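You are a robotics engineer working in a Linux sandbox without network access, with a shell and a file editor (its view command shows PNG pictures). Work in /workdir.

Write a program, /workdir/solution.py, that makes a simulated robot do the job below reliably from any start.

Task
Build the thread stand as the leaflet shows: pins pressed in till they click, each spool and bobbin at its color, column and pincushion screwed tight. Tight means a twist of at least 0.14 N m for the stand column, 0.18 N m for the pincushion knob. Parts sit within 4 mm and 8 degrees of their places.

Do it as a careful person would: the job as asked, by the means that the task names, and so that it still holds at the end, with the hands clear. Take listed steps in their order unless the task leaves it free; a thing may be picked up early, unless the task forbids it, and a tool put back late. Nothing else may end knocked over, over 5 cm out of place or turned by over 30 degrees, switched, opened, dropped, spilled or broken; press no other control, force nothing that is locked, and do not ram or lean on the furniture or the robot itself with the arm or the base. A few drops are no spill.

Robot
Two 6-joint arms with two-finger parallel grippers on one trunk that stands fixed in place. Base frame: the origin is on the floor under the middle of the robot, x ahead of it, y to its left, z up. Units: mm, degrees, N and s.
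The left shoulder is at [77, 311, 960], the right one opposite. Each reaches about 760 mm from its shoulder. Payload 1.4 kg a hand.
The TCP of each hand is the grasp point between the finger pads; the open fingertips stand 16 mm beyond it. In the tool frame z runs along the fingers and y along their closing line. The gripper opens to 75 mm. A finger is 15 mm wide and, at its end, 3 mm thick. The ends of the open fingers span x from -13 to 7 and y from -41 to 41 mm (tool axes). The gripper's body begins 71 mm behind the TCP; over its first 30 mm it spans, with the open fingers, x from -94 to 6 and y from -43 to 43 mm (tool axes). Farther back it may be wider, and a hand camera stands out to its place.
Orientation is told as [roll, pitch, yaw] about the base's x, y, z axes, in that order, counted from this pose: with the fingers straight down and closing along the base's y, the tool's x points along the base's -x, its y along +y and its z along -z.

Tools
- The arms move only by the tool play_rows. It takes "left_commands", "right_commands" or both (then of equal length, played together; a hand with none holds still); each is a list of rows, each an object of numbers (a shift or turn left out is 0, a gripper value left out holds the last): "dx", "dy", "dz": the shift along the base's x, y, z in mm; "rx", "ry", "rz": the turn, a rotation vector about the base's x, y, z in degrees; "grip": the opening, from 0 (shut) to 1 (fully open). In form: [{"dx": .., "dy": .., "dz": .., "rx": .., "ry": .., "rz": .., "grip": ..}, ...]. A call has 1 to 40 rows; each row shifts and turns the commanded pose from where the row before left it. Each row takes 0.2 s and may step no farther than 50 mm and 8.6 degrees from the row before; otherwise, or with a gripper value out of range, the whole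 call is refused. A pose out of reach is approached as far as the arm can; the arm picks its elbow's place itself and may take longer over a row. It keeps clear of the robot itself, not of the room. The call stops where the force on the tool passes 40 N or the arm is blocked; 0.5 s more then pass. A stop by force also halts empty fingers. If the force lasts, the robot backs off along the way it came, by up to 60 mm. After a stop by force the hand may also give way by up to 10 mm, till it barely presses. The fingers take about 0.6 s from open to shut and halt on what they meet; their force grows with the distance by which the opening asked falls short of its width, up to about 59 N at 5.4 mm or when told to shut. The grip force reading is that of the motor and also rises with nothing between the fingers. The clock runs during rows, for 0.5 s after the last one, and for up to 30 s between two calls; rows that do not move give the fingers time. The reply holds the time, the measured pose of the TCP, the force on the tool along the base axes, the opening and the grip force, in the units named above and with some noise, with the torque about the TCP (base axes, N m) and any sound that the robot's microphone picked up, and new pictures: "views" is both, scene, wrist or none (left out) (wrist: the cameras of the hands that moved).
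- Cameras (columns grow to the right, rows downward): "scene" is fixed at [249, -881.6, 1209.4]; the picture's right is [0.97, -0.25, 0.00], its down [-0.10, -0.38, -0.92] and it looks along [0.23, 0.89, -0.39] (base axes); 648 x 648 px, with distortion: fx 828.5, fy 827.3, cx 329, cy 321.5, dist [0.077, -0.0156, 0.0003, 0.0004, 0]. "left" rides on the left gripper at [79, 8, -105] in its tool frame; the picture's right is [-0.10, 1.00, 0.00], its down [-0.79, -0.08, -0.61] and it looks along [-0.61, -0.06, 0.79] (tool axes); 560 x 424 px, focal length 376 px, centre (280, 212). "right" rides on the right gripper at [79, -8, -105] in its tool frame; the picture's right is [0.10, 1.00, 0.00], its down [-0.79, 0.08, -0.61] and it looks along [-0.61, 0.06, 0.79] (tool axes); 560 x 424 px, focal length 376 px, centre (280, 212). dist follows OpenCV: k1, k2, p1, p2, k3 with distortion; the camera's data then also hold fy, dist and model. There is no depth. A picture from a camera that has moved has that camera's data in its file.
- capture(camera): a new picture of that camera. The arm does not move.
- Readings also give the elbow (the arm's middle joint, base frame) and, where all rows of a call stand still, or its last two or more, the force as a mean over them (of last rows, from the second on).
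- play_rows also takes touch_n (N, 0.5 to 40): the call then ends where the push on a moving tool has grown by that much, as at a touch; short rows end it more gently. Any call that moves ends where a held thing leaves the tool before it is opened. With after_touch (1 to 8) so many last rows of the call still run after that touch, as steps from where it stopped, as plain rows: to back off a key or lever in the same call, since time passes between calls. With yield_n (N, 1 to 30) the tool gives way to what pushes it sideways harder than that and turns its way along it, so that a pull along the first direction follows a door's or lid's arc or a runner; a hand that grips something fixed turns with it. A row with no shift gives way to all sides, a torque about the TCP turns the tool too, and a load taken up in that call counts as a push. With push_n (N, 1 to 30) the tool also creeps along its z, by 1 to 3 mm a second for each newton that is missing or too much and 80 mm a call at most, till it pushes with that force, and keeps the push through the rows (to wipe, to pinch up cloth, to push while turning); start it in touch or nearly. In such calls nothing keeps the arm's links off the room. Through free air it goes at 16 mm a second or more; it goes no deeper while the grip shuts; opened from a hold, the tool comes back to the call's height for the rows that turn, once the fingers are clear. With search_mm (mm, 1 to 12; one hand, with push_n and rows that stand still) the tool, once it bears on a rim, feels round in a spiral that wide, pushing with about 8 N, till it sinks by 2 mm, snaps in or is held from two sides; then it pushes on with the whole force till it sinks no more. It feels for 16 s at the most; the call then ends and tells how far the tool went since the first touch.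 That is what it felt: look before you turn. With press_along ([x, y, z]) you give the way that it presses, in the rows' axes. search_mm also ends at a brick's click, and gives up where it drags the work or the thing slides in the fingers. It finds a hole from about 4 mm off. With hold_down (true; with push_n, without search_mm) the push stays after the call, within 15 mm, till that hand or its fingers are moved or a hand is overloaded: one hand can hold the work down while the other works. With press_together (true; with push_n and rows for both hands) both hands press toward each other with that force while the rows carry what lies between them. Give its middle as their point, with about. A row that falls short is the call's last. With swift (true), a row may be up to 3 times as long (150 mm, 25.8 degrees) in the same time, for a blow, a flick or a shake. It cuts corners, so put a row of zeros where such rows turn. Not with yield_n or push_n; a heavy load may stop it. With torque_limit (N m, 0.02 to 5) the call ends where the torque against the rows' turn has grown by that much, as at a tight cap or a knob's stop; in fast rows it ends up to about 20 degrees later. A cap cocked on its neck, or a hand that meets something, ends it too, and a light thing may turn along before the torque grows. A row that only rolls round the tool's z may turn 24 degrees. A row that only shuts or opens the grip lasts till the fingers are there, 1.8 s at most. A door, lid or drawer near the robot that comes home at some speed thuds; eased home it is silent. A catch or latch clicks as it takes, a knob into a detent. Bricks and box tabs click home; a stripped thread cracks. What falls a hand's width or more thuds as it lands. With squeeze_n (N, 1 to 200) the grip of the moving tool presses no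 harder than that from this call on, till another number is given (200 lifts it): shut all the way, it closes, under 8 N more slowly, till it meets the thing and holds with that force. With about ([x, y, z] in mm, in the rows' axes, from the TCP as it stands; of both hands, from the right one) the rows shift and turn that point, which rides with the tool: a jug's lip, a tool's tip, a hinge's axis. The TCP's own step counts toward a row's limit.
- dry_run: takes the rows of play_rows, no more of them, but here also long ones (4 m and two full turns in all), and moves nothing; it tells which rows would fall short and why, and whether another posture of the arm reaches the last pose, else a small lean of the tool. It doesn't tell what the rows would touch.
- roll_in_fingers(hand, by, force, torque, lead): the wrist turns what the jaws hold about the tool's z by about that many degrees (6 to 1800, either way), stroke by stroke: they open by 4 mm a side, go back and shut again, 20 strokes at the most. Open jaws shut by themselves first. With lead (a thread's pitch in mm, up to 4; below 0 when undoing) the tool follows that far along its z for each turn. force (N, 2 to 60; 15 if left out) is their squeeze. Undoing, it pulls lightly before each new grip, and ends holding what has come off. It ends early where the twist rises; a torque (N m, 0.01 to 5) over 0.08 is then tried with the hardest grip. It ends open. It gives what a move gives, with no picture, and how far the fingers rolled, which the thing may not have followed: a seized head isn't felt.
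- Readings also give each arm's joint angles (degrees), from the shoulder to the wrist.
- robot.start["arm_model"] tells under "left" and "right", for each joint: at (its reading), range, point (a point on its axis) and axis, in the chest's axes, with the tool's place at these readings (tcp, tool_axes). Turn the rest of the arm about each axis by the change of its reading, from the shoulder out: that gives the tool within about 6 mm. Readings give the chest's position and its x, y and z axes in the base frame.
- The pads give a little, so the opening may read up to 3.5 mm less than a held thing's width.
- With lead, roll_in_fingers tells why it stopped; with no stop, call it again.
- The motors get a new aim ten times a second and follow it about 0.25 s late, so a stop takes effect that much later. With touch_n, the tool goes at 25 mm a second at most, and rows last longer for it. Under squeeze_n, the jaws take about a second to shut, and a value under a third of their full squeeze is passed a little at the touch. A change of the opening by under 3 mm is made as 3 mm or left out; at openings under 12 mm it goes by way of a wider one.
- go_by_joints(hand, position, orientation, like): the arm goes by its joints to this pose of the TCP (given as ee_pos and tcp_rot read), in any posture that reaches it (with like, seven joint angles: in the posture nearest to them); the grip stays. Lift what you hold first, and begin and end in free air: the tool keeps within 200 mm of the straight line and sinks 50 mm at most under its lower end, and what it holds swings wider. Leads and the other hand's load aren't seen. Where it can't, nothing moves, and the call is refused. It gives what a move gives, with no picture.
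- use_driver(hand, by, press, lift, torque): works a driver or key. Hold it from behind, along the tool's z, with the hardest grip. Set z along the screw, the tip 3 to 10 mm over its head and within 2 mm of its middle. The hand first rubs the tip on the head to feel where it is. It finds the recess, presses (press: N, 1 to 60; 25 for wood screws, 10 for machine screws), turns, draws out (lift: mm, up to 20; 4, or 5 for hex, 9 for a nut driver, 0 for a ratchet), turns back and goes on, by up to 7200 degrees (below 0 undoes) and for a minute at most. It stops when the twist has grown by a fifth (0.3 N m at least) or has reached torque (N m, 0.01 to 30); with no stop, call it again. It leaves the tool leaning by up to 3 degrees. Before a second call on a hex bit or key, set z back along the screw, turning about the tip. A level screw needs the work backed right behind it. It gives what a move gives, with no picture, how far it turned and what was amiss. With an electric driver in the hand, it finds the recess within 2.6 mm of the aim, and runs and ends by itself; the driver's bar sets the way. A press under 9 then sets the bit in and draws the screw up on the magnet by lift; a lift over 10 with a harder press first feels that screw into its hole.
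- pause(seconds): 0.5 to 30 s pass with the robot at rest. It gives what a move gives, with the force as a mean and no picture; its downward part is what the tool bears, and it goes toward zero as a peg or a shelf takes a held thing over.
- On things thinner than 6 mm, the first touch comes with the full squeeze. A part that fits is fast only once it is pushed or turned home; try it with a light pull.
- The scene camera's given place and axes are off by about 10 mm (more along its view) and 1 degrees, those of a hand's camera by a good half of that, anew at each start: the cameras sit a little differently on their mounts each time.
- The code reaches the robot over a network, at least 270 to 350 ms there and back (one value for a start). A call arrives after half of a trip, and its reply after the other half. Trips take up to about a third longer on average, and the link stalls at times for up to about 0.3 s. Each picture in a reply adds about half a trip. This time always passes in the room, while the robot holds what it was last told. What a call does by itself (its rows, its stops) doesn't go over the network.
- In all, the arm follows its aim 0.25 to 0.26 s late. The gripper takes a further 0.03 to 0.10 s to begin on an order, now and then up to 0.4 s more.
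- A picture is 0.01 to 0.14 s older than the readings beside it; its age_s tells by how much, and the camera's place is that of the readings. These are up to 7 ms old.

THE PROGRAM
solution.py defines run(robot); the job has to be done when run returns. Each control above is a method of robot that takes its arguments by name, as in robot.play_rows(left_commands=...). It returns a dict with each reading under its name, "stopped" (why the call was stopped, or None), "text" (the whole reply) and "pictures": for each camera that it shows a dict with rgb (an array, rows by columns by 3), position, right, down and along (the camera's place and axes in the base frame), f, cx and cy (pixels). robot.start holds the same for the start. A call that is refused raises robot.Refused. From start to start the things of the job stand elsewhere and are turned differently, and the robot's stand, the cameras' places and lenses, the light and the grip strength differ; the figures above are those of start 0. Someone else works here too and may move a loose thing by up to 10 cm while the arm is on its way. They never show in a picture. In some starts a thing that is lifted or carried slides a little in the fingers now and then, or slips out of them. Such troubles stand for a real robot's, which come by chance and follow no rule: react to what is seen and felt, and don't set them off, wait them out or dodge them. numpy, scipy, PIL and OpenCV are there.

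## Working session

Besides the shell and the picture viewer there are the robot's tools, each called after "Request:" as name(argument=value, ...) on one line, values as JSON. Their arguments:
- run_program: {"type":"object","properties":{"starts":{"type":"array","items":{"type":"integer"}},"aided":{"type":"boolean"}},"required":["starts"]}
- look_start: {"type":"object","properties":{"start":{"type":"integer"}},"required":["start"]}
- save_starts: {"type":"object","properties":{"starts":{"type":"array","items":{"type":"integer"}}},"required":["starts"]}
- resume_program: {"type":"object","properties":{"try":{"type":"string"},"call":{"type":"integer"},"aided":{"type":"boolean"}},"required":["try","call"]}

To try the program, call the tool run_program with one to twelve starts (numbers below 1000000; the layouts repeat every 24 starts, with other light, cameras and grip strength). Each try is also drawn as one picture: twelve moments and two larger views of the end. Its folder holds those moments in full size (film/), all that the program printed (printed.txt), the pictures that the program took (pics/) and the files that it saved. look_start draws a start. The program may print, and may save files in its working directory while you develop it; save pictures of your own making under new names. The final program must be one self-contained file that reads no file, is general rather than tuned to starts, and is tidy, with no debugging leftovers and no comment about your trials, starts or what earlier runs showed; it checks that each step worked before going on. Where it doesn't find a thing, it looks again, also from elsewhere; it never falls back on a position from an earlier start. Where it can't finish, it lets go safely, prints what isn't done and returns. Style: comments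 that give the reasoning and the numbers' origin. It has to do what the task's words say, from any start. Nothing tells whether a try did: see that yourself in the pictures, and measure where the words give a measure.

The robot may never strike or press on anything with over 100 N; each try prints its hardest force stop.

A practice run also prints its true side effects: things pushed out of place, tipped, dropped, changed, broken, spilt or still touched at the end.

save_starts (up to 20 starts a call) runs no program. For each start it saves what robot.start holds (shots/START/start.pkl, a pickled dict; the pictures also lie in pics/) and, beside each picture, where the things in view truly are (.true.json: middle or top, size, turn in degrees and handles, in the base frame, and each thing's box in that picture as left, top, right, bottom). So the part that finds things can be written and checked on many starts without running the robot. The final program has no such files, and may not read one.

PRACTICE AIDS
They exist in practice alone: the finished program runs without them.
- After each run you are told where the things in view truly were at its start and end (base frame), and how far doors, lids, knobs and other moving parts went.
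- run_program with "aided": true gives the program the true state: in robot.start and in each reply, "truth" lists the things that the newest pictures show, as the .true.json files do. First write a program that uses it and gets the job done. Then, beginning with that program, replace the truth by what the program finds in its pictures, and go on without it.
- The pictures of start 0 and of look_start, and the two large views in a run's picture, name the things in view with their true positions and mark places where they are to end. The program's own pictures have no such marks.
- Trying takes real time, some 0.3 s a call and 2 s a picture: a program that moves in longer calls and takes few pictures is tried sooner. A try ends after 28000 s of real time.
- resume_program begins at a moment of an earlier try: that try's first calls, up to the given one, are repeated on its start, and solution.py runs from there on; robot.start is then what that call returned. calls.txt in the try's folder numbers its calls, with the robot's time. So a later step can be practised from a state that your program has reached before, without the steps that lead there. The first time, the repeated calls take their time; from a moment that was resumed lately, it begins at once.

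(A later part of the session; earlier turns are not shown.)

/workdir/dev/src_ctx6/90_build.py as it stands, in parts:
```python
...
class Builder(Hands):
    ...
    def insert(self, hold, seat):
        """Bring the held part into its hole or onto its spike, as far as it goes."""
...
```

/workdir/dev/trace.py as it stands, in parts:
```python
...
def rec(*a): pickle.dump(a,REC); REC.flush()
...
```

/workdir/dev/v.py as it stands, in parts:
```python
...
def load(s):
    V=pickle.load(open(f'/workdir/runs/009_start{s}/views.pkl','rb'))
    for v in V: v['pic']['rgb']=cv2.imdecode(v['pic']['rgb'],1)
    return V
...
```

Request:
run_program(starts=[28,57,36,46,26,39], aided=true)

```text
start 28: the program ran to its end; ended at 2729 s after 1376 calls; force stops 0; side effects: none; picture: runs/033_start28/film.png
truly, at the start (base frame, mm): thread stand base middle [504.0, -28.0, 767.0], turned -103.0 degrees; embroidery spool middle [549.0, 282.0, 772.0], turned -156.0 degrees; bobbin middle [380.0, 190.0, 764.0], turned 90.0 degrees; embroidery spool middle [426.0, 162.0, 780.0], turned 132.0 degrees; bobbin middle [447.0, 295.0, 764.0], turned -79.0 degrees; embroidery spool middle [529.0, 124.0, 780.0], turned -52.0 degrees; bobbin middle [359.0, 375.0, 756.0], turned 152.0 degrees; embroidery spool middle [513.0, 338.0, 780.0], turned -113.0 degrees; bobbin middle [363.0, 234.0, 764.0], turned -124.0 degrees; embroidery spool middle [518.0, 203.0, 780.0], turned 123.0 degrees; bobbin middle [366.0, 148.0, 764.0], turned -173.0 degrees; notions dish middle [408.0, -191.0, 765.0], turned -73.0 degrees; thimble middle [523.0, -404.0, 758.0], turned 114.0 degrees; spool pin middle [493.0, -216.0, 799.0], turned 87.0 degrees; spool pin middle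 [492.0, -252.0, 799.0], turned 87.0 degrees; spool pin middle [490.0, -289.0, 799.0], turned 87.0 degrees
truly, at the end (base frame, mm): thread stand base middle [408.0, 24.0, 767.0], turned -119.0 degrees; embroidery spool middle [406.0, 80.0, 794.0], turned 126.0 degrees; bobbin middle [383.0, 203.0, 764.0], turned 89.0 degrees; embroidery spool middle [457.0, 54.0, 794.0], turned 167.0 degrees; bobbin middle [451.0, 308.0, 764.0], turned -80.0 degrees; embroidery spool middle [458.0, -3.0, 794.0], turned -83.0 degrees; bobbin middle [359.0, 375.0, 756.0], turned 152.0 degrees; embroidery spool middle [408.0, -34.0, 794.0], turned 135.0 degrees; bobbin middle [366.0, 247.0, 764.0], turned -125.0 degrees; embroidery spool middle [421.0, 430.0, 772.0], turned -146.0 degrees; bobbin middle [368.0, 161.0, 764.0], turned -174.0 degrees; notions dish middle [407.0, -191.0, 765.0], turned -73.0 degrees; thimble middle [523.0, -404.0, 758.0], turned 114.0 degrees; spool pin middle [407.0, 81.0, 798.0], turned 81.0 degrees; spool pin middle [409.0, -33.0, 798.0], turned 96.0 degrees; spool pin middle [458.0, -4.0, 798.0], turned 161.0 degrees

start 57: the program ran to its end; ended at 1661 s after 733 calls; force stops 0; side effects: none; picture: runs/033_start57/film.png
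truly, at the start (base frame, mm): thread stand base middle [588.0, -52.0, 767.0], turned -93.0 degrees; embroidery spool middle [588.0, 256.0, 780.0], turned -79.0 degrees; bobbin middle [395.0, 226.0, 760.0], turned -92.0 degrees; embroidery spool middle [452.0, 164.0, 780.0], turned -106.0 degrees; bobbin middle [482.0, 274.0, 764.0], turned 31.0 degrees; embroidery spool middle [525.0, 147.0, 780.0], turned -172.0 degrees; bobbin middle [406.0, 332.0, 760.0], turned 78.0 degrees; embroidery spool middle [573.0, 370.0, 772.0], turned -142.0 degrees; bobbin middle [417.0, 267.0, 764.0], turned -67.0 degrees; embroidery spool middle [548.0, 188.0, 780.0], turned 79.0 degrees; bobbin middle [445.0, 94.0, 756.0], turned -93.0 degrees; notions dish middle [365.0, -427.0, 764.0], turned -97.0 degrees; thimble middle [347.0, -191.0, 758.0], turned 86.0 degrees; spool pin middle [533.0, -232.0, 799.0], turned 90.0 degrees; spool pin middle [533.0, -269.0, 799.0], turned 90.0 degrees; spool pin middle [533.0, -306.0, 799.0], turned 90.0 degrees
truly, at the end (base frame, mm): thread stand base middle [422.0, -27.0, 767.0], turned -131.0 degrees; embroidery spool middle [432.0, 30.0, 794.0], turned -158.0 degrees; bobbin middle [431.0, 30.0, 823.0], turned -114.0 degrees; embroidery spool middle [475.0, -9.0, 794.0], turned 165.0 degrees; bobbin middle [447.0, -307.0, 764.0], turned -64.0 degrees; embroidery spool middle [464.0, -63.0, 794.0], turned -116.0 degrees; bobbin middle [406.0, 332.0, 760.0], turned 78.0 degrees; embroidery spool middle [412.0, -83.0, 794.0], turned -139.0 degrees; bobbin middle [417.0, 267.0, 764.0], turned -67.0 degrees; embroidery spool middle [369.0, -45.0, 794.0], turned 91.0 degrees; bobbin middle [445.0, 94.0, 756.0], turned -93.0 degrees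; notions dish middle [365.0, -427.0, 764.0], turned -97.0 degrees; thimble middle [347.0, -191.0, 758.0], turned 86.0 degrees; spool pin middle [411.0, -83.0, 798.0], turned 77.0 degrees; spool pin middle [475.0, -9.0, 798.0], turned 115.0 degrees; spool pin middle [432.0, 29.0, 798.0], turned 155.0 degrees

start 36: the program ran to its end; ended at 2857 s after 1361 calls; force stops 0; side effects: none; picture: runs/033_start36/film.png
truly, at the start (base frame, mm): thread stand base middle [587.0, 143.0, 767.0], turned -94.0 degrees; embroidery spool middle [550.0, 400.0, 780.0], turned 90.0 degrees; bobbin middle [452.0, 320.0, 764.0], turned -95.0 degrees; embroidery spool middle [497.0, 299.0, 780.0], turned 119.0 degrees; bobbin middle [490.0, 400.0, 764.0], turned 90.0 degrees; embroidery spool middle [617.0, 262.0, 764.0], turned -91.0 degrees; bobbin middle [406.0, 446.0, 764.0], turned -42.0 degrees; embroidery spool middle [576.0, 475.0, 780.0], turned 1.0 degrees; bobbin middle [430.0, 400.0, 764.0], turned 90.0 degrees; embroidery spool middle [521.0, 354.0, 780.0], turned -76.0 degrees; bobbin middle [460.0, 243.0, 760.0], turned 128.0 degrees; notions dish middle [382.0, -43.0, 765.0], turned 150.0 degrees; thimble middle [487.0, -174.0, 769.0], turned -78.0 degrees; spool pin middle [527.0, -85.0, 799.0], turned 81.0 degrees; spool pin middle [522.0, -121.0, 799.0], turned 81.0 degrees; spool pin middle [517.0, -158.0, 799.0], turned 81.0 degrees
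truly, at the end (base frame, mm): thread stand base middle [415.0, 123.0, 767.0], turned -109.0 degrees; embroidery spool middle [403.0, 179.0, 794.0], turned 10.0 degrees; bobbin middle [404.0, 179.0, 823.0], turned -118.0 degrees; embroidery spool middle [457.0, 161.0, 794.0], turned 134.0 degrees; bobbin middle [458.0, 161.0, 823.0], turned 45.0 degrees; embroidery spool middle [468.0, 105.0, 794.0], turned -17.0 degrees; bobbin middle [469.0, 105.0, 823.0], turned -107.0 degrees; embroidery spool middle [426.0, 68.0, 794.0], turned 32.0 degrees; bobbin middle [426.0, 67.0, 823.0], turned 44.0 degrees; embroidery spool middle [373.0, 86.0, 794.0], turned -58.0 degrees; bobbin middle [372.0, 85.0, 823.0], turned -178.0 degrees; notions dish middle [415.0, 122.0, 875.0], turned 134.0 degrees; thimble middle [376.0, 154.0, 783.0], turned -44.0 degrees; spool pin middle [458.0, 161.0, 798.0], turned 84.0 degrees; spool pin middle [404.0, 179.0, 798.0], turned 108.0 degrees; spool pin middle [469.0, 105.0, 797.0], turned 147.0 degrees

start 46: the program ran to its end; ended at 1269 s after 312 calls; force stops 0; side effects: none; picture: runs/033_start46/film.png
truly, at the start (base frame, mm): thread stand base middle [518.0, 125.0, 767.0], turned -8.0 degrees; embroidery spool middle [595.0, 435.0, 780.0], turned 165.0 degrees; bobbin middle [490.0, 352.0, 764.0], turned 71.0 degrees; embroidery spool middle [526.0, 300.0, 780.0], turned -38.0 degrees; bobbin middle [549.0, 445.0, 764.0], turned 147.0 degrees; embroidery spool middle [611.0, 286.0, 780.0], turned -159.0 degrees; bobbin middle [474.0, 524.0, 756.0], turned -107.0 degrees; embroidery spool middle [573.0, 509.0, 772.0], turned 33.0 degrees; bobbin middle [495.0, 397.0, 764.0], turned -109.0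 degrees; embroidery spool middle [600.0, 340.0, 780.0], turned 90.0 degrees; bobbin middle [480.0, 280.0, 764.0], turned 90.0 degrees; notions dish middle [471.0, -38.0, 765.0], turned -34.0 degrees; thimble middle [420.0, -240.0, 769.0], turned 93.0 degrees; spool pin middle [552.0, -65.0, 799.0], turned 93.0 degrees; spool pin middle [554.0, -102.0, 799.0], turned 93.0 degrees; spool pin middle [556.0, -139.0, 799.0], turned 93.0 degrees
truly, at the end (base frame, mm): thread stand base middle [462.0, 118.0, 767.0], turned 2.0 degrees; embroidery spool middle [595.0, 435.0, 780.0], turned 165.0 degrees; bobbin middle [490.0, 352.0, 764.0], turned 71.0 degrees; embroidery spool middle [526.0, 300.0, 780.0], turned -38.0 degrees; bobbin middle [549.0, 445.0, 764.0], turned 147.0 degrees; embroidery spool middle [611.0, 286.0, 780.0], turned -159.0 degrees; bobbin middle [474.0, 524.0, 756.0], turned -107.0 degrees; embroidery spool middle [573.0, 509.0, 772.0], turned 33.0 degrees; bobbin middle [495.0, 397.0, 764.0], turned -109.0 degrees; embroidery spool middle [600.0, 340.0, 780.0], turned 90.0 degrees; bobbin middle [480.0, 280.0, 764.0], turned 90.0 degrees; notions dish middle [471.0, -38.0, 765.0], turned -34.0 degrees; thimble middle [420.0, -240.0, 769.0], turned 93.0 degrees; spool pin middle [552.0, -65.0, 799.0], turned 93.0 degrees; spool pin middle [554.0, -102.0, 799.0], turned 93.0 degrees; spool pin middle [556.0, -139.0, 799.0], turned 93.0 degrees

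start 26: the program ran to its end; ended at 2514 s after 1171 calls; force stops 0; side effects: none; picture: runs/033_start26/film.png
truly, at the start (base frame, mm): thread stand base middle [512.0, 116.0, 767.0], turned -98.0 degrees; embroidery spool middle [484.0, 433.0, 780.0], turned -135.0 degrees; bobbin middle [372.0, 339.0, 764.0], turned -40.0 degrees; embroidery spool middle [429.0, 313.0, 780.0], turned 66.0 degrees; bobbin middle [420.0, 405.0, 764.0], turned -159.0 degrees; embroidery spool middle [505.0, 274.0, 780.0], turned 92.0 degrees; bobbin middle [411.0, 517.0, 756.0], turned 166.0 degrees; embroidery spool middle [461.0, 518.0, 763.0], turned -176.0 degrees; bobbin middle [382.0, 391.0, 764.0], turned 92.0 degrees; embroidery spool middle [503.0, 334.0, 780.0], turned 92.0 degrees; bobbin middle [345.0, 232.0, 760.0], turned -49.0 degrees; notions dish middle [400.0, -56.0, 765.0], turned -49.0 degrees; thimble middle [363.0, -266.0, 769.0], turned -5.0 degrees; spool pin middle [482.0, -76.0, 799.0], turned 90.0 degrees; spool pin middle [482.0, -113.0, 799.0], turned 90.0 degrees; spool pin middle [482.0, -150.0, 799.0], turned 90.0 degrees
truly, at the end (base frame, mm): thread stand base middle [360.0, 89.0, 767.0], turned -95.0 degrees; embroidery spool middle [335.0, 141.0, 794.0], turned 69.0 degrees; bobbin middle [336.0, 141.0, 823.0], turned -100.0 degrees; embroidery spool middle [392.0, 136.0, 794.0], turned -42.0 degrees; bobbin middle [393.0, 137.0, 823.0], turned 164.0 degrees; embroidery spool middle [416.0, 85.0, 794.0], turned 70.0 degrees; bobbin middle [417.0, 85.0, 823.0], turned 84.0 degrees; embroidery spool middle [384.0, 39.0, 794.0], turned -102.0 degrees; bobbin middle [384.0, 38.0, 823.0], turned 30.0 degrees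; embroidery spool middle [327.0, 43.0, 794.0], turned -12.0 degrees; bobbin middle [328.0, 43.0, 823.0], turned -71.0 degrees; notions dish middle [360.0, 90.0, 875.0], turned -48.0 degrees; thimble middle [304.0, 94.0, 783.0], turned 136.0 degrees; spool pin middle [393.0, 136.0, 798.0], turned 99.0 degrees; spool pin middle [417.0, 84.0, 798.0], turned 153.0 degrees; spool pin middle [336.0, 141.0, 798.0], turned 106.0 degrees

start 39: the program ran to its end; ended at 3189 s after 1439 calls; force stops 0; side effects: none; picture: runs/033_start39/film.png
truly, at the start (base frame, mm): thread stand base middle [617.0, -32.0, 767.0], turned -100.0 degrees; embroidery spool middle [606.0, 236.0, 780.0], turned 90.0 degrees; bobbin middle [487.0, 175.0, 764.0], turned 90.0 degrees; embroidery spool middle [528.0, 139.0, 780.0], turned -106.0 degrees; bobbin middle [546.0, 235.0, 764.0], turned 90.0 degrees; embroidery spool middle [626.0, 139.0, 780.0], turned -59.0 degrees; bobbin middle [473.0, 269.0, 764.0], turned 99.0 degrees; embroidery spool middle [592.0, 282.0, 780.0], turned 78.0 degrees; bobbin middle [486.0, 235.0, 764.0], turned 90.0 degrees; embroidery spool middle [598.0, 187.0, 780.0], turned 77.0 degrees; bobbin middle [470.0, 91.0, 764.0], turned -151.0 degrees; notions dish middle [438.0, -184.0, 765.0], turned -141.0 degrees; thimble middle [549.0, -411.0, 769.0], turned -19.0 degrees; spool pin middle [569.0, -223.0, 799.0], turned 91.0 degrees; spool pin middle [570.0, -260.0, 799.0], turned 91.0 degrees; spool pin middle [570.0, -297.0, 799.0], turned 91.0 degrees
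truly, at the end (base frame, mm): thread stand base middle [467.0, -36.0, 767.0], turned -119.0 degrees; embroidery spool middle [465.0, 22.0, 794.0], turned 81.0 degrees; bobbin middle [466.0, 22.0, 823.0], turned 54.0 degrees; embroidery spool middle [515.0, -6.0, 794.0], turned -180.0 degrees; bobbin middle [515.0, -6.0, 823.0], turned 49.0 degrees; embroidery spool middle [516.0, -63.0, 794.0], turned -30.0 degrees; bobbin middle [517.0, -63.0, 823.0], turned 45.0 degrees; embroidery spool middle [467.0, -92.0, 794.0], turned 57.0 degrees; bobbin middle [468.0, -92.0, 823.0], turned 43.0 degrees; embroidery spool middle [417.0, -65.0, 794.0], turned 78.0 degrees; bobbin middle [418.0, -65.0, 823.0], turned 165.0 degrees; notions dish middle [466.0, -36.0, 875.0], turned -1.0 degrees; thimble middle [416.0, -8.0, 783.0], turned -23.0 degrees; spool pin middle [516.0, -6.0, 798.0], turned 86.0 degrees; spool pin middle [517.0, -63.0, 798.0], turned 128.0 degrees; spool pin middle [466.0, 21.0, 798.0], turned 105.0 degrees
```

```bash
cd /workdir && python dev/sm.py 033 | cut -c1-2200; tail -qn3 runs/033_start*/out.txt | cut -c1-200
```

```text
033_start26 |col T0.39|pin noclick h=3.7p68 top h=8.9p70|pin|pin|pin|pin x2|rspo miss|yspo|gspo|bspo put|bspo slidp171|pspo|rbob h=-2.0p197|ybob|gbobx5 h=-2.3p225|bbobx3 h=-1.9p239|pbob put|pbobx2|thi <base is not where it was p267>|thix2 h=-1.7p276|dis slidp284 slidp285x2|cush T0.43|drag t2513 cpu226
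033_start28 |col T0.43|pin noclick noclick slidp97 <right arm cannot go straight there p102>|pin <pin does not come down where it should p104>|pin <pin does not come down where it should p107>|pin <pin does not come down where it should p110>|pin <pin does not come down where it should p113>|pin put <right arm finds no free way p122>|pin put|pin noclick h=10.1p140 top|pin|pin h=8.2p164|pin|pin noclick noclickx2 h=8.9p191 noclick noclick top top h=8.7p195 looks1|rspo slidp200|yspo|gspo slidp221|bspo|pspo <purple spool does not go into its place p264>|pspox4 <purple spool is not in its place p283>|pspo miss miss <purple spool is nowhere to be seen p299>|pspo <purple spool does not come down where it should p311>|pspo <purple spool does not come down where it should p315>|pspo <purple spool does not come down where it should p320>|pspo put <purple spool does not come down where it should p331>|pspo <purple spool does not come down where it should p335>|pspo <purple spool does not come down where it should p340>|pspo put <purple spool does not come down where it should p351> put t2729 cpu188
033_start36 |col <base is not where it was p33>|col T0.48|pin noclick h=2.7p72 top h=6.8p74|pin|pin|pin h=8.4p109|pin h=7.5p120|rspo|yspo|gspo put|gspo|bspo|pspo|rbob h=-2.5p192|ybob looks1|gbob <base is not where it was p213>|gbob <base is not where it was p218>|gbobx2|bbob h=-2.5p242|pbob|thi slidp259 <right arm cannot go straight there p260>|thi slidp262 slidp262 slidp271 <base is not where it was p288>|thi slidp291x2 h=2.3p301 looks3|dis|cush T0.44|drag <thimble is not in its place p350>|drag h=-1.6p354|thi <there is no way to bring thimble to its place p360>|thi <there is no way to bring thimble to its place p362>|thi <there is no way to bring thimble to its place p364>|thi <there is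 no way to bring thimble to its place p366>|thi <there is no way to bring thimble to its place p368>|thi <there is no way to bring thimble to its place p370>|thi <there is no way to bring thimble to its place p372>|thi <there is no way to bring thimble to its place p374>|thi <there is no way to bring thimble to its place p376>|thi <there is no way to bring thimble to its place p378> t2856 cpu329
033_start39 |col <left arm cannot turn that far p61>|col looks1 T0.43|pin|pin|pin|pin h=9.4p113|pin h=8.6p124|rspo|yspo|gspo put|gspo slidp159|bspo put|bspo|pspo|rbobx2 h=-2.0p206|ybob|gbob|bbob <blue bobbin does not show between fingers p240>|bbob <blue bobbin does not show between fingers p250>|bbob <blue bobbin does not show between fingers p261>|bbob put|pbobx3|thi slidp305x6 <thimble is not in its place p322>|thi miss miss slidp349x2|dis slidp357|cush T0.49|drag h=-1.9p394 h=-1.6p394 t3189 cpu328
033_start46 |col STOP: stopped in row 4 (right hand): the held <right arm was stopped: stopped in row 4 (right hand): held t p41>|col miss miss miss miss miss miss miss miss <column is nowhere to be seen p74>|col miss miss miss <column is nowhere to be seen p92>|col miss miss miss <column is nowhere to be seen p110>|col miss miss miss miss <column is nowhere to be seen p130>|col miss miss miss miss miss miss <column is nowhere to be seen p154>|col miss miss miss <column is nowhere to be seen p172>|col miss miss <there is no way to bring column to its place p190>|col miss miss miss miss miss miss miss miss <column is nowhere to be seen p222>|col miss miss miss miss miss <column is nowhere to be seen p244> t1268 cpu144
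033_start57 |col T0.44|pin|pin|pin|pin|pin h=9.3p119|rspo|yspo|gspo|bspo|pspo|rbob|ybob <base is not where it was p189>|ybob <base is not where it was p193>|ybob <base is not where it was p197>|ybob put <base is not where it was p207>|ybob <base is not where it was p209>|ybob <base is not where it was p211>|ybob put <base is not where it was p220>|ybob <base is not where it was p222>|ybob <base is not where it was p224>|ybob put <base is not where it was p235> put t1661 cpu176
2502 c1168 p322 checked pincushion 0.1 looks 0
The thread stand is built.
2513 c1171 p322 END real 7292 cpu 226
2723 c1373 p354 put purple spool [412.8 430.1 772.5] t0 s0.00 e0
Not done: purple spool, red bobbin, yellow bobbin, green bobbin, blue bobbin, purple bobbin, thimble, dish, pincushion
2729 c1376 p354 END real 5076 cpu 188
Giving up: too much went wrong
Not done: thimble
2856 c1361 p378 END real 8413 cpu 329
3178 c1436 p394 checked pincushion 0.6 looks 0
The thread stand is built.
3189 c1439 p394 END real 8282 cpu 328
Giving up: too much went wrong
Not done: column, pin, pin, pin, pin, pin, red spool, yellow spool, green spool, blue spool, purple spool, red bobbin, yellow bobbin, green bobbin, blue bobbin, purple bobbin, thimble, dish, pincushio
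1268 c312 p244 END real 1181 cpu 144
1656 c731 p239 put yellow bobbin [ 434.3 -309.1  763.8] t0 s0.00 e0
Not done: yellow bobbin, green bobbin, blue bobbin, purple bobbin, thimble, dish, pincushion
1661 c733 p239 END real 2579 cpu 176
```

```bash
cd /workdir && grep -v -E "^\s*$" runs/033_start46/out.txt | cut -c1-210 | sed -n '1,60p'; grep -E "inspect" runs/033_start46/out.txt | cut -c1-150 | sed -n '12,60p'
```

```text
  59 c21 p16 calib 0.23 0
  59 c21 p16 calib 0.33 4
  89 c28 p22 calib 0.54 10
 122 c35 p28 calib 0.55 16
 164 c38 p31 survey cpu65 base [523.7 119.4 761.5] front 349.0 
 164 c38 p31 ===== column
 202 c40 p32   base [523.4 118.9 761.5] d [-0.3 -0.5 -0. ] yaw+0.0 s0.89 e190
 207 c42 p33   base [523.1 119.4 761.7] d [-0.2  0.6  0.2] yaw+0.0 s0.87 e143
 209 c43 p33   settle 1.0 in 0
 211 c44 p33   close 6.6 54.7
 218 c48 p34 slid base left lean18 d12 az-21 c0.3 [-69.4 -10.9   0. ]
 221 c49 p35   base [466.6 112.9 761.5] d [1.3 0.5 0. ] yaw+9.3 s0.58 e119
 234 c52 p37 inspect column [ 484.4 -244.9  815.2] -> column [ 483.3 -245.8  813.3] t0 s0.52 e99 cpu1
 234 c52 p37 route right lean36 d0 az7 c0.0 -> right lean36 d0 az45 c0.7 [466.6 112.9 826.5] t0 SEAT cpu2
 241 c54 p38   refit 1 d [2.2 0.8 1.2] s0.69 e59
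 241 c54 p38   refit 3 d [0.7 0.6 1.9] s0.60 e168
 244 c55 p39   refit 1 d [-1.4 -0.2 -0.2] s0.60 e66
 244 c55 p39   refit 4 d [-1.3 -0.2 -0.3] s0.60 e234
 246 c56 p39   settle 0.8 in 0
 247 c57 p39   close 20.6 54.5
 250 c58 p40   held d [-0.2 -0.  -0. ] turn [ 0.   0.7 -0. ] s0.61 e42  w 20.6
 254 c59 p41   base [466.7 113.6 761.9] d [0.1 0.8 0.4] yaw+0.1 s0.95 e82
 254 c59 p41   held d [-0.   0.1 -0.3] turn [ 0.3  0.4 -0.2] s0.60 e42  w 20.6
 254 c59 p41   base [466.7 113.6 761.9] d [ 0.  -0.   0.4] yaw+0.0 s0.95 e82
 257 c60 p41   settle 1.2 in 0
 259 c61 p41 STOP stopped in row 4 (right hand): the held thing left the tool; the commanded pose is now the measured one
 260 c62 p41 ! send the right arm was stopped: stopped in row 4 (right hand): the held thing left the tool; the commanded pose is now the measured one
 260 c62 p41 ! sink the right arm was stopped: stopped in row 4 (right hand): the held thing left the tool; the commanded pose is now the measured one
 260 c62 p41 ! sink_and_aim the right arm was stopped: stopped in row 4 (right hand): the held thing left the tool; the commanded pose is now the measured one
 260 c62 p41 ! insert the right arm was stopped: stopped in row 4 (right hand): the held thing left the tool; the commanded pose is now the measured one
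 260 c62 p41 ! advance the right arm was stopped: stopped in row 4 (right hand): the held thing left the tool; the commanded pose is now the measured one
Trouble: the right arm was stopped: stopped in row 4 (right hand): the held thing left the tool; the commanded pose is now the measured one
 264 c65 p42 ===== column
 280 c68 p44 inspect column [473.4 108.8 804.5] -> None cpu1
 311 c75 p50 inspect column [ 550.4 -133.8  771.3] -> None cpu1
 320 c77 p52 inspect column [356.7 -52.5 763.3] -> None cpu1
 350 c84 p58 inspect column [744.3 144.8 762.4] -> None cpu0
 388 c95 p68 inspect column [ 571.  -109.1  761.7] -> None cpu1
 396 c97 p70 inspect column [ 357.9 -102.4  762.6] -> None cpu1
 410 c100 p72 inspect column [452.2  51.3 785.4] -> None cpu1
 416 c102 p74 inspect column [711.2 125.4 762.9] -> None cpu0
 416 c102 p74 ! advance the column is nowhere to be seen
Trouble: the column is nowhere to be seen
 416 c102 p74 ===== column
 447 c109 p80 inspect column [502.5 -49.5 812.6] -> None cpu1
 495 c122 p90 inspect column [717.1 122.7 763.8] -> None cpu0
 512 c125 p92 inspect column [ 357.4 -103.9  762.9] -> None cpu1
 512 c125 p92 ! advance the column is nowhere to be seen
Trouble: the column is nowhere to be seen
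 512 c125 p92 ===== column
 543 c132 p98 inspect column [745.8 145.1 762.4] -> None cpu0
 581 c143 p108 inspect column [361.1 -73.7 762.9] -> None cpu0
 595 c146 p110 inspect column [702.5 130.6 764.4] -> None cpu0
 595 c146 p110 ! advance the column is nowhere to be seen
Trouble: the column is nowhere to be seen
 595 c146 p110 ===== column
 625 c153 p116 inspect column [360.3 -54.6 761.2] -> None cpu1
 666 c165 p126 inspect column [ 571.5 -100.4  761.2] -> None cpu1
 674 c167 p128 inspect column [359.2 -95.9 763. ] -> None cpu1
 688 c170 p130 inspect column [710.4 125.2 762.1] -> None cpu0
 512 c125 p92 inspect column [ 357.4 -103.9  762.9] -> None cpu1
 543 c132 p98 inspect column [745.8 145.1 762.4] -> None cpu0
 581 c143 p108 inspect column [361.1 -73.7 762.9] -> None cpu0
 595 c146 p110 inspect column [702.5 130.6 764.4] -> None cpu0
 625 c153 p116 inspect column [360.3 -54.6 761.2] -> None cpu1
 666 c165 p126 inspect column [ 571.5 -100.4  761.2] -> None cpu1
 674 c167 p128 inspect column [359.2 -95.9 763. ] -> None cpu1
 688 c170 p130 inspect column [710.4 125.2 762.1] -> None cpu0
 717 c177 p136 inspect column [360.4 -56.6 760.7] -> None cpu1
 725 c179 p138 inspect column [ 544.8 -106.6  770.7] -> None cpu1
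 767 c191 p148 inspect column [571.1 -95.6 761.3] -> None cpu1
 782 c194 p150 inspect column [704.7 131.1 762.9] -> None cpu1
 798 c197 p152 inspect column [362.4 -69.  761.7] -> None cpu1
 805 c199 p154 inspect column [673.5  -9.4 763.8] -> None cpu0
 837 c206 p160 inspect column [746.4 185.7 761.9] -> None cpu0
 880 c218 p170 inspect column [703.  128.8 763.9] -> None cpu0
 896 c221 p172 inspect column [360.4 -64.4 762.4] -> None cpu1
 934 c229 p178 inspect column [554.3 -96.3 767. ] -> None cpu1
 948 c232 p180 inspect column [747.  144.6 761.5] -> None cpu0
 986 c243 p190 inspect column [564.  -98.3 770. ] -> column [ 570.7 -105.3  756.2] t84 s0.59 e33 cpu1
 994 c245 p192 inspect column [ 570.7 -105.3  756.2] -> None cpu1
1022 c252 p198 inspect column [746.5 195.4 766.1] -> None cpu0
1056 c259 p204 inspect column [369.  -57.7 761.4] -> None cpu1
1063 c261 p206 inspect column [685.3 -97.4 762.2] -> None cpu0
1106 c273 p216 inspect column [ 569.9 -118.4  763.1] -> None cpu0
1119 c276 p218 inspect column [717.  123.2 762.5] -> None cpu0
1134 c279 p220 inspect column [358.4 -95.6 762.6] -> None cpu0
1142 c281 p222 inspect column [675.4 -11.3 763.9] -> None cpu0
1180 c289 p228 inspect column [ 555.4 -121.9  771.7] -> None cpu1
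1193 c292 p230 inspect column [754.5 183.1 763.1] -> None cpu0
1231 c303 p240 inspect column [ 570.6 -109.4  762.4] -> None cpu1
1245 c306 p242 inspect column [721.7 119.  762.2] -> None cpu1
1260 c309 p244 inspect column [362.4 -67.7 762.8] -> None cpu1
```

View /workdir/runs/033_start46/film.png

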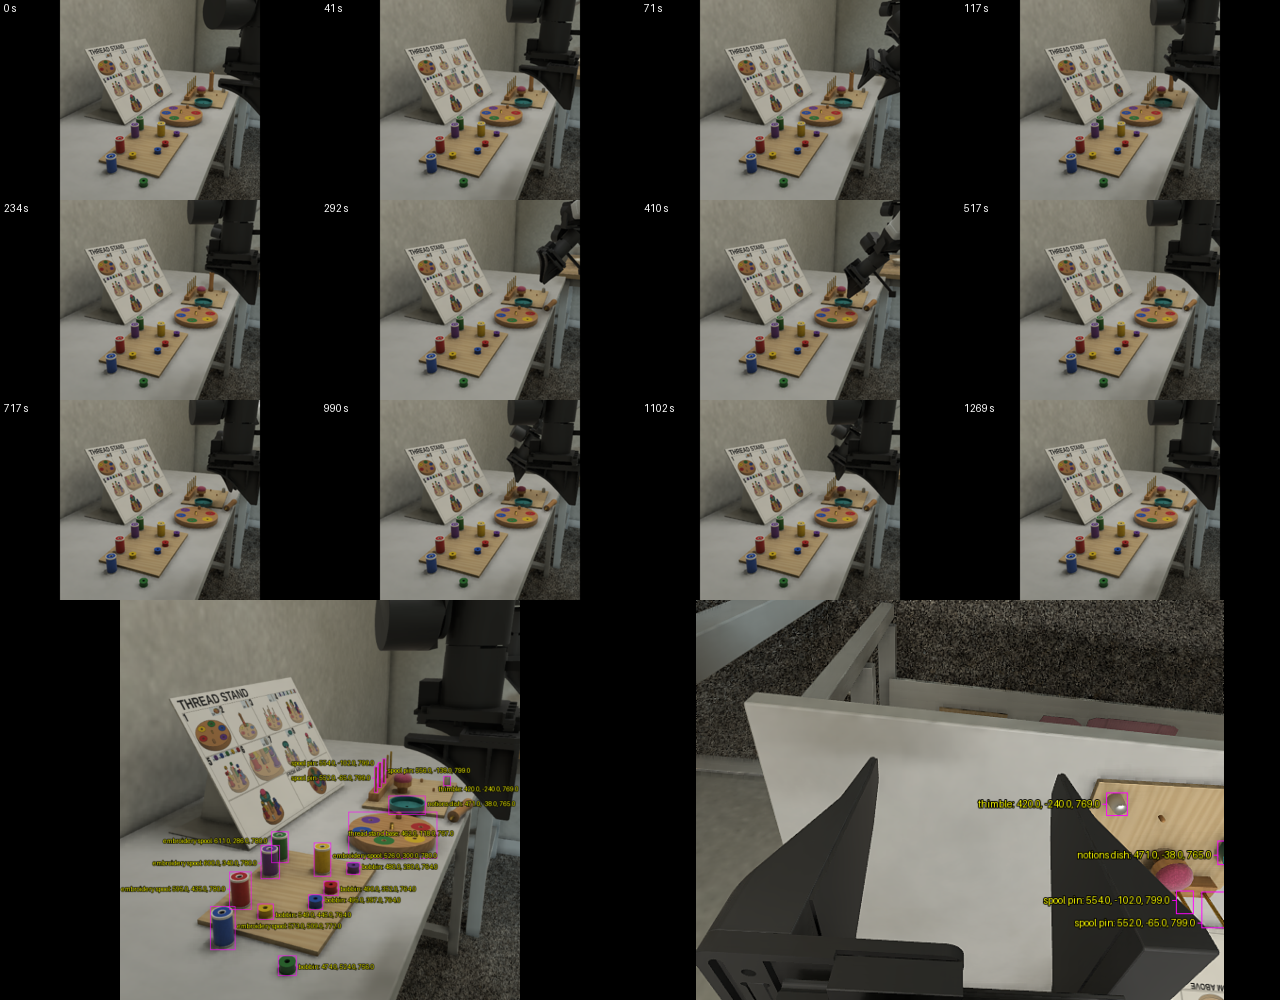

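```bash
cd /workdir && cat dev/ov.py | head -50; cd dev; python ov.py 033_start46 '[40,41,42,51,52,69,70,190]' 4 400 2>&1 | tail -3; python - <<'EOF'
import sys; sys.path.insert(0,'/workdir/dev')
import pickle
f=open('/workdir/runs/033_start46/rec.pkl','rb')
while True:
    try: x=pickle.load(f)
    except EOFError: break
    if x[0]=='view' and x[1] in (41,42,44,52,70,244):
        print(x[1],[(t['centre'],t['tilt'],t.get('foot_top_z')) for t in (x[2]['truth'] or []) if 'column' in t['name']],x[2]['opening'])
EOF
```

```text
"""ov.py run 'ids' [cols size crop_mm]: logged views with the fits that were made in them"""
from off import *
def records(d):
    f=open(f'/workdir/runs/{d}/rec.pkl','rb'); o=[]
    while True:
        try: o.append(pickle.load(f))
        except EOFError: return o
ALLSHAPES={s.name:s for s in [STUD,PEG,COLUMN,PIN,THIMBLE,DISH,CUSHION,*SPOOLS.values(),*BOBBINS.values()]}
def unpack(k):
    if k is None: return None
    t=Thing(BaseShape([Thing(ALLSHAPES[n],p,np.eye(3)) for n,p in k[3]]) if k[0]=='base' else ALLSHAPES[k[0]],k[1],k[2]); t.support,t.evidence=k[4:]; return t
class Run:
    def __init__(s,d):
        s.d=glob.glob(f'/workdir/runs/{d}')[0].split('/')[-1]; s.R=records(s.d); s.files=sorted(glob.glob(f'/workdir/runs/{s.d}/pics/*.png'),key=lambda f:int(f.split('/')[-1].split('_')[0]))[3:]
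        s.V={r[1]:r[2] for r in s.R if r[0]=='view'}
        class Rb: start=pickle.load(open('/workdir/shots/0/start.pkl','rb'))
        s.arms={h:Arm(Rb,h) for h in('left','right')}
        for v in s.V.values(): s.arms[v['side']].errors=v['errors']
    def view(s,n):
        v=s.V[n]; a=s.arms[v['side']]; a.motors,a.command,a.opening,a.white=v['motors'],v['command'],v['opening'],v['white']; a.held=unpack(v['held'])
        w=View(a,dict(v['pic'],rgb=cv2.imread(s.files[n-1])[...,::-1].copy())); w.n=n; w.t=v['t']; w.truth=v['truth']; w.held=a.held; return w
    def fits(s,n): return {r[2]:unpack(r[3]) for r in s.R if r[0]=='fit' and r[1]==n}
    def table(s,call=None):
        S=[r[2] for r in s.R if r[0]=='state' and (call is None or r[1]<=call)][-1]; tb=Table.__new__(Table); tb.__dict__.update(pickle.load(open(f'/workdir/runs/{s.d}/maps.pkl','rb')))
        tb.inland=room_in(tb.top); tb.base,tb.loose=unpack(S['base']),[unpack(k) for k in S['loose']]; return tb
    def pic(s,n,size=400,crop=None):
        if n not in s.V: return cv2.resize(cv2.imread(s.files[n-1])[::-1,::-1,::-1],(size,size*424//560),interpolation=cv2.INTER_AREA)
        w=s.view(n); F=s.fits(n); T=list(F.values()); main=[t for k,t in F.items() if k!='base']
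        c=(main[0].p if main else w.tool[0],crop) if crop else None
        if crop and 'held' in F: c=(F['held'].at(5),crop)
        im=draw(w,T,crop=c,size=size,others=main)[::-1,::-1].copy()
        if not crop: im=cv2.resize(im,(size,size*424//560),interpolation=cv2.INTER_AREA)
        cv2.putText(im,f"{s.d[:3]}/{s.d.split('start')[1]} p{n} t{w.t:.0f}",(4,16),0,.5,(255,0,255),1); return im
if __name__=='__main__':
    A=sys.argv[1:]+[None]*3; r=Run(A[0]); grid([r.pic(n,int(A[3] or 400),A[4] and float(A[4])) for n in eval(A[1])],int(A[2] or 4))
41 [] 20.6
41 [] 20.6
44 [] 21.7
52 [] 35.0
70 [] 35.0
244 [] 35.0
```

View /workdir/dev/m.png

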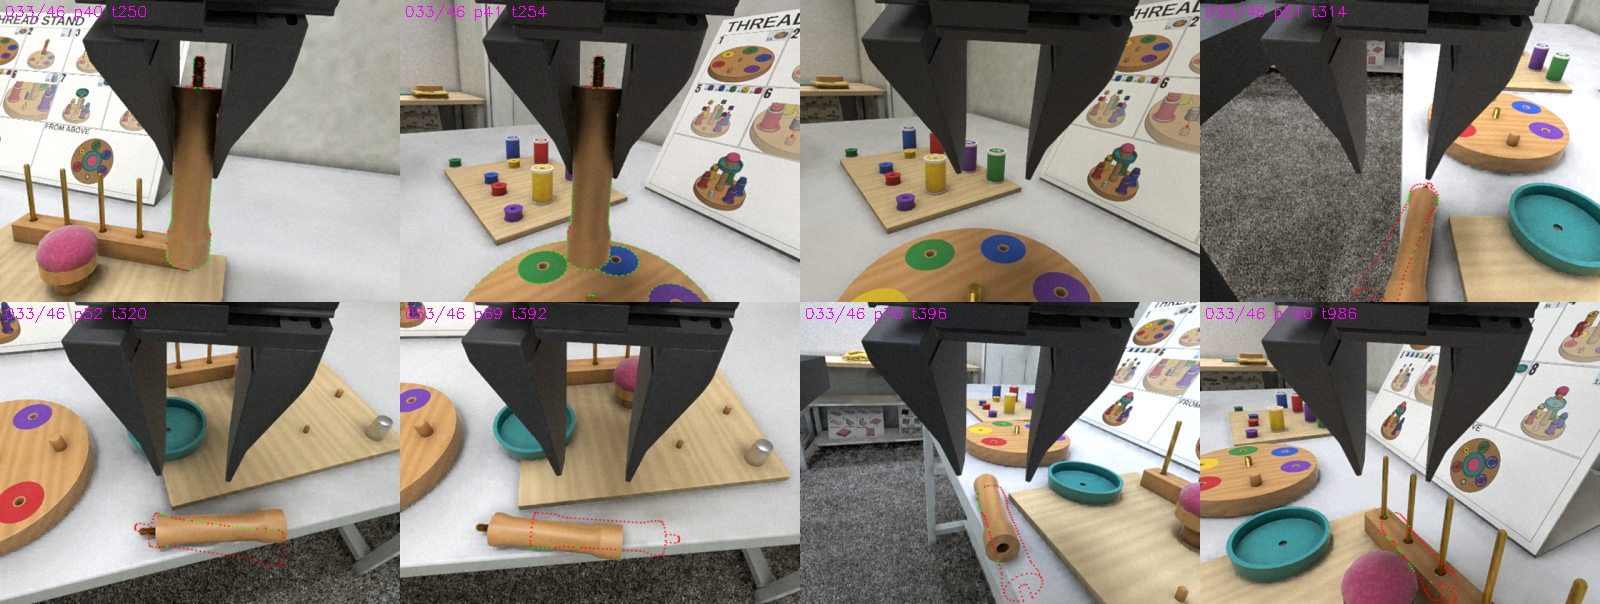

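```bash
cd /workdir && sed -n '58,68p' runs/033_start46/calls.txt | cut -c1-260; awk '/===== yellow bobbin/{f=1} f' runs/033_start57/out.txt | cut -c1-190 | head -75; cd dev; python ov.py 033_start57 '[188,189,190,191,192,193,196,197]' 4 400
```

```text
58 250.3 s play_rows
59 254.5 s play_rows
60 257.0 s play_rows
61 258.6 s play_rows
62 259.6 s go_by_joints
63 260.8 s play_rows
64 262.0 s play_rows
65 264.0 s play_rows
66 271.1 s play_rows
67 275.5 s play_rows
68 279.6 s play_rows
1336 c599 p180 ===== yellow bobbin
1345 c601 p182 inspect yellow bobbin [472.2 276.  766. ] -> yellow bobbin [473.2 275.5 764.6] t0 s0.71 e165 cpu1
1345 c601 p182 route left lean24 d12 az-3 c0.2 -> left lean24 d12 az-61 c1.8 [465.4  -8.5 822.9] t0 SEAT cpu1
1351 c603 p183   refit 1 d [-1.6  2.4  1.2] s0.77 e108
1351 c603 p183   refit 3 d [-1.2  2.4  1. ] s0.74 e277
1353 c604 p184   refit 1 d [-1.3 -1.9  0.2] s0.73 e113
1353 c604 p184   refit 4 d [-1.  -1.8 -0. ] s0.73 e386
1358 c608 p184   settle 1.6 in 3
1360 c609 p184   close 19.4 15.8
1362 c610 p185   held d [-0.1 -0.  -0.3] turn [-0.2  0.1  0.1] s0.73 e70  w 19.4
1366 c611 p186   base [410.2 -28.2 761.4] d [-1.1 -0.7 -0.1] yaw-0.5 s0.48 e224
1366 c611 p186   held d [-0.2 -0.1 -0.3] turn [ 0.   0.3 -0. ] s0.62 e60  w 19.4
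1366 c611 p186   base [410.1 -28.2 761.5] d [-0.  0. -0.] yaw+0.0 s0.48 e225
1374 c613 p186   settle 0.4 in 1
1375 c614 p187   held d [-0.1 -0.1 -0.3] turn [ 0.3  0.2 -0.1] s0.60 e58  w 19.4
1375 c614 p187   base [410.7 -27.2 761.2] d [ 0.6  1.  -0.3] yaw+0.2 s0.46 e223
1381 c617 p187   settle 0.4 in 3
1382 c618 p188   held d [-0.1 -0.1 -0.3] turn [ 0.   0.2 -0. ] s0.62 e59  w 19.4
1382 c618 p188   base [411.3 -27.  761.4] d [ 0.6  0.2 -0.1] yaw+0.3 s0.46 e221
1387 c620 p188   sink 13.2: [ -2.3   2.1 -13.4] in 2 F [-2.6  0.7  0.3]
1388 c621 p189   held d [-0.   0.  -0.4] turn [-0.2  0.3  0.1] s0.60 e58  w 19.4
1388 c621 p189 ! sight_base the base is not where it was
1388 c621 p189 ! sink_and_aim the base is not where it was
1388 c621 p189 ! insert the base is not where it was
1388 c621 p189 ! advance the base is not where it was
Trouble: the base is not where it was
1395 c623 p191   base [410.8 -28.2 760.5] d [-0.4 -1.2 -1. ] yaw-0.3 s0.51 e324
1395 c623 p191 ===== yellow bobbin
1400 c624 p192   base [413.5 -26.8 759.4] d [ 2.7  1.4 -2.1] yaw+0.3 s0.46 e97
1400 c624 p192   held d [-0.1 -0.1 -0.3] turn [-0.1  0.3  0. ] s0.69 e66  w 19.4
1400 c624 p192   base [413.5 -26.8 759.4] d [-0.  -0.  -2.1] yaw+0.0 s0.46 e97
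1418 c635 p192   settle 1.0 in 10
1419 c636 p193   held d [-0.1 -0.1 -0.3] turn [-0.4  0.2  0.2] s0.67 e65  w 19.4
1419 c636 p193 ! sight_base the base is not where it was
1419 c636 p193 ! insert the base is not where it was
1419 c636 p193 ! advance the base is not where it was
Trouble: the base is not where it was
1425 c638 p195   base [411.4 -27.8 760.9] d [-2.2 -0.9 -0.6] yaw-0.7 s0.52 e344
1425 c638 p195 ===== yellow bobbin
1430 c639 p196   base [414.5 -26.6 759.7] d [ 3.2  1.1 -1.8] yaw+0.6 s0.48 e91
1430 c639 p196   held d [-0.1 -0.1 -0.3] turn [-0.1  0.2  0.1] s0.68 e64  w 19.4
1430 c639 p196   base [414.5 -26.7 759.7] d [-0.  -0.1 -1.8] yaw+0.1 s0.49 e92
1438 c643 p196   settle 0.2 in 3
1439 c644 p197   held d [-0.1 -0.1 -0.3] turn [-0.5 -0.1  0.2] s0.69 e67  w 19.4
1439 c644 p197 ! sight_base the base is not where it was
1439 c644 p197 ! insert the base is not where it was
1439 c644 p197 ! advance the base is not where it was
Trouble: the base is not where it was
1445 c646 p199   base [411.6 -27.9 761.1] d [-2.9 -1.2 -0.4] yaw-0.8 s0.52 e343
1445 c646 p199 ===== yellow bobbin
1450 c647 p200   held d [-0.2 -0.  -0.2] turn [-0.4 -0.2  0.2] s0.65 e64  w 19.4
1457 c651 p200   sink 5.0: [-1.3  0.4 -2.3] in 3 F [-1.7  1.7  7.6]
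1462 c654 p201 put yellow bobbin [349.4  91.  755.8] t0 s0.00 e0
1468 c656 p203 inspect yellow bobbin [349.4  91.  755.8] -> yellow bobbin [351.8  89.2 756.5] t0 s0.77 e164 cpu1
1468 c656 p203 route right lean18 d12 az53 c0.1 -> right lean18 d12 az36 c1.8 [466.   -9.5 822.9] t0 SEAT cpu1
1484 c659 p204   refit 1 d [-2.1  0.1  1.1] s0.70 e93
1484 c659 p204   refit 1 d [-2.1  0.1  1.1] s0.70 e93
1486 c660 p205   refit 1 d [-1.  -0.9 -0.1] s0.72 e103
1486 c660 p205   refit 2 d [-0.9 -0.8 -0.2] s0.71 e194
1489 c662 p205   settle 1.0 in 1
1491 c663 p205   close 19.3 16.0
1493 c664 p206   held d [-0.6  0.  -0.4] turn [ 0.1 -0.3 -0. ] s0.71 e61  w 19.3
1496 c665 p207 ! sight_base the base is not where it was
1496 c665 p207 ! insert the base is not where it was
1496 c665 p207 ! advance the base is not where it was
Trouble: the base is not where it was
1500 c666 p208   base [410.4 -27.  761.7] d [-1.2  0.9  0.2] yaw+0.2 s0.58 e363
1500 c666 p208 ===== yellow bobbin
1503 c667 p209 ! sight_base the base is not where it was
1503 c667 p209 ! insert the base is not where it was
1503 c667 p209 ! advance the base is not where it was
Trouble: the base is not where it was
1507 c668 p210   base [410.1 -27.2 761.5] d [-0.3 -0.2 -0. ] yaw-0.1 s0.59 e368
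1507 c668 p210 ===== yellow bobbin
1510 c669 p211 ! sight_base the base is not where it was
```

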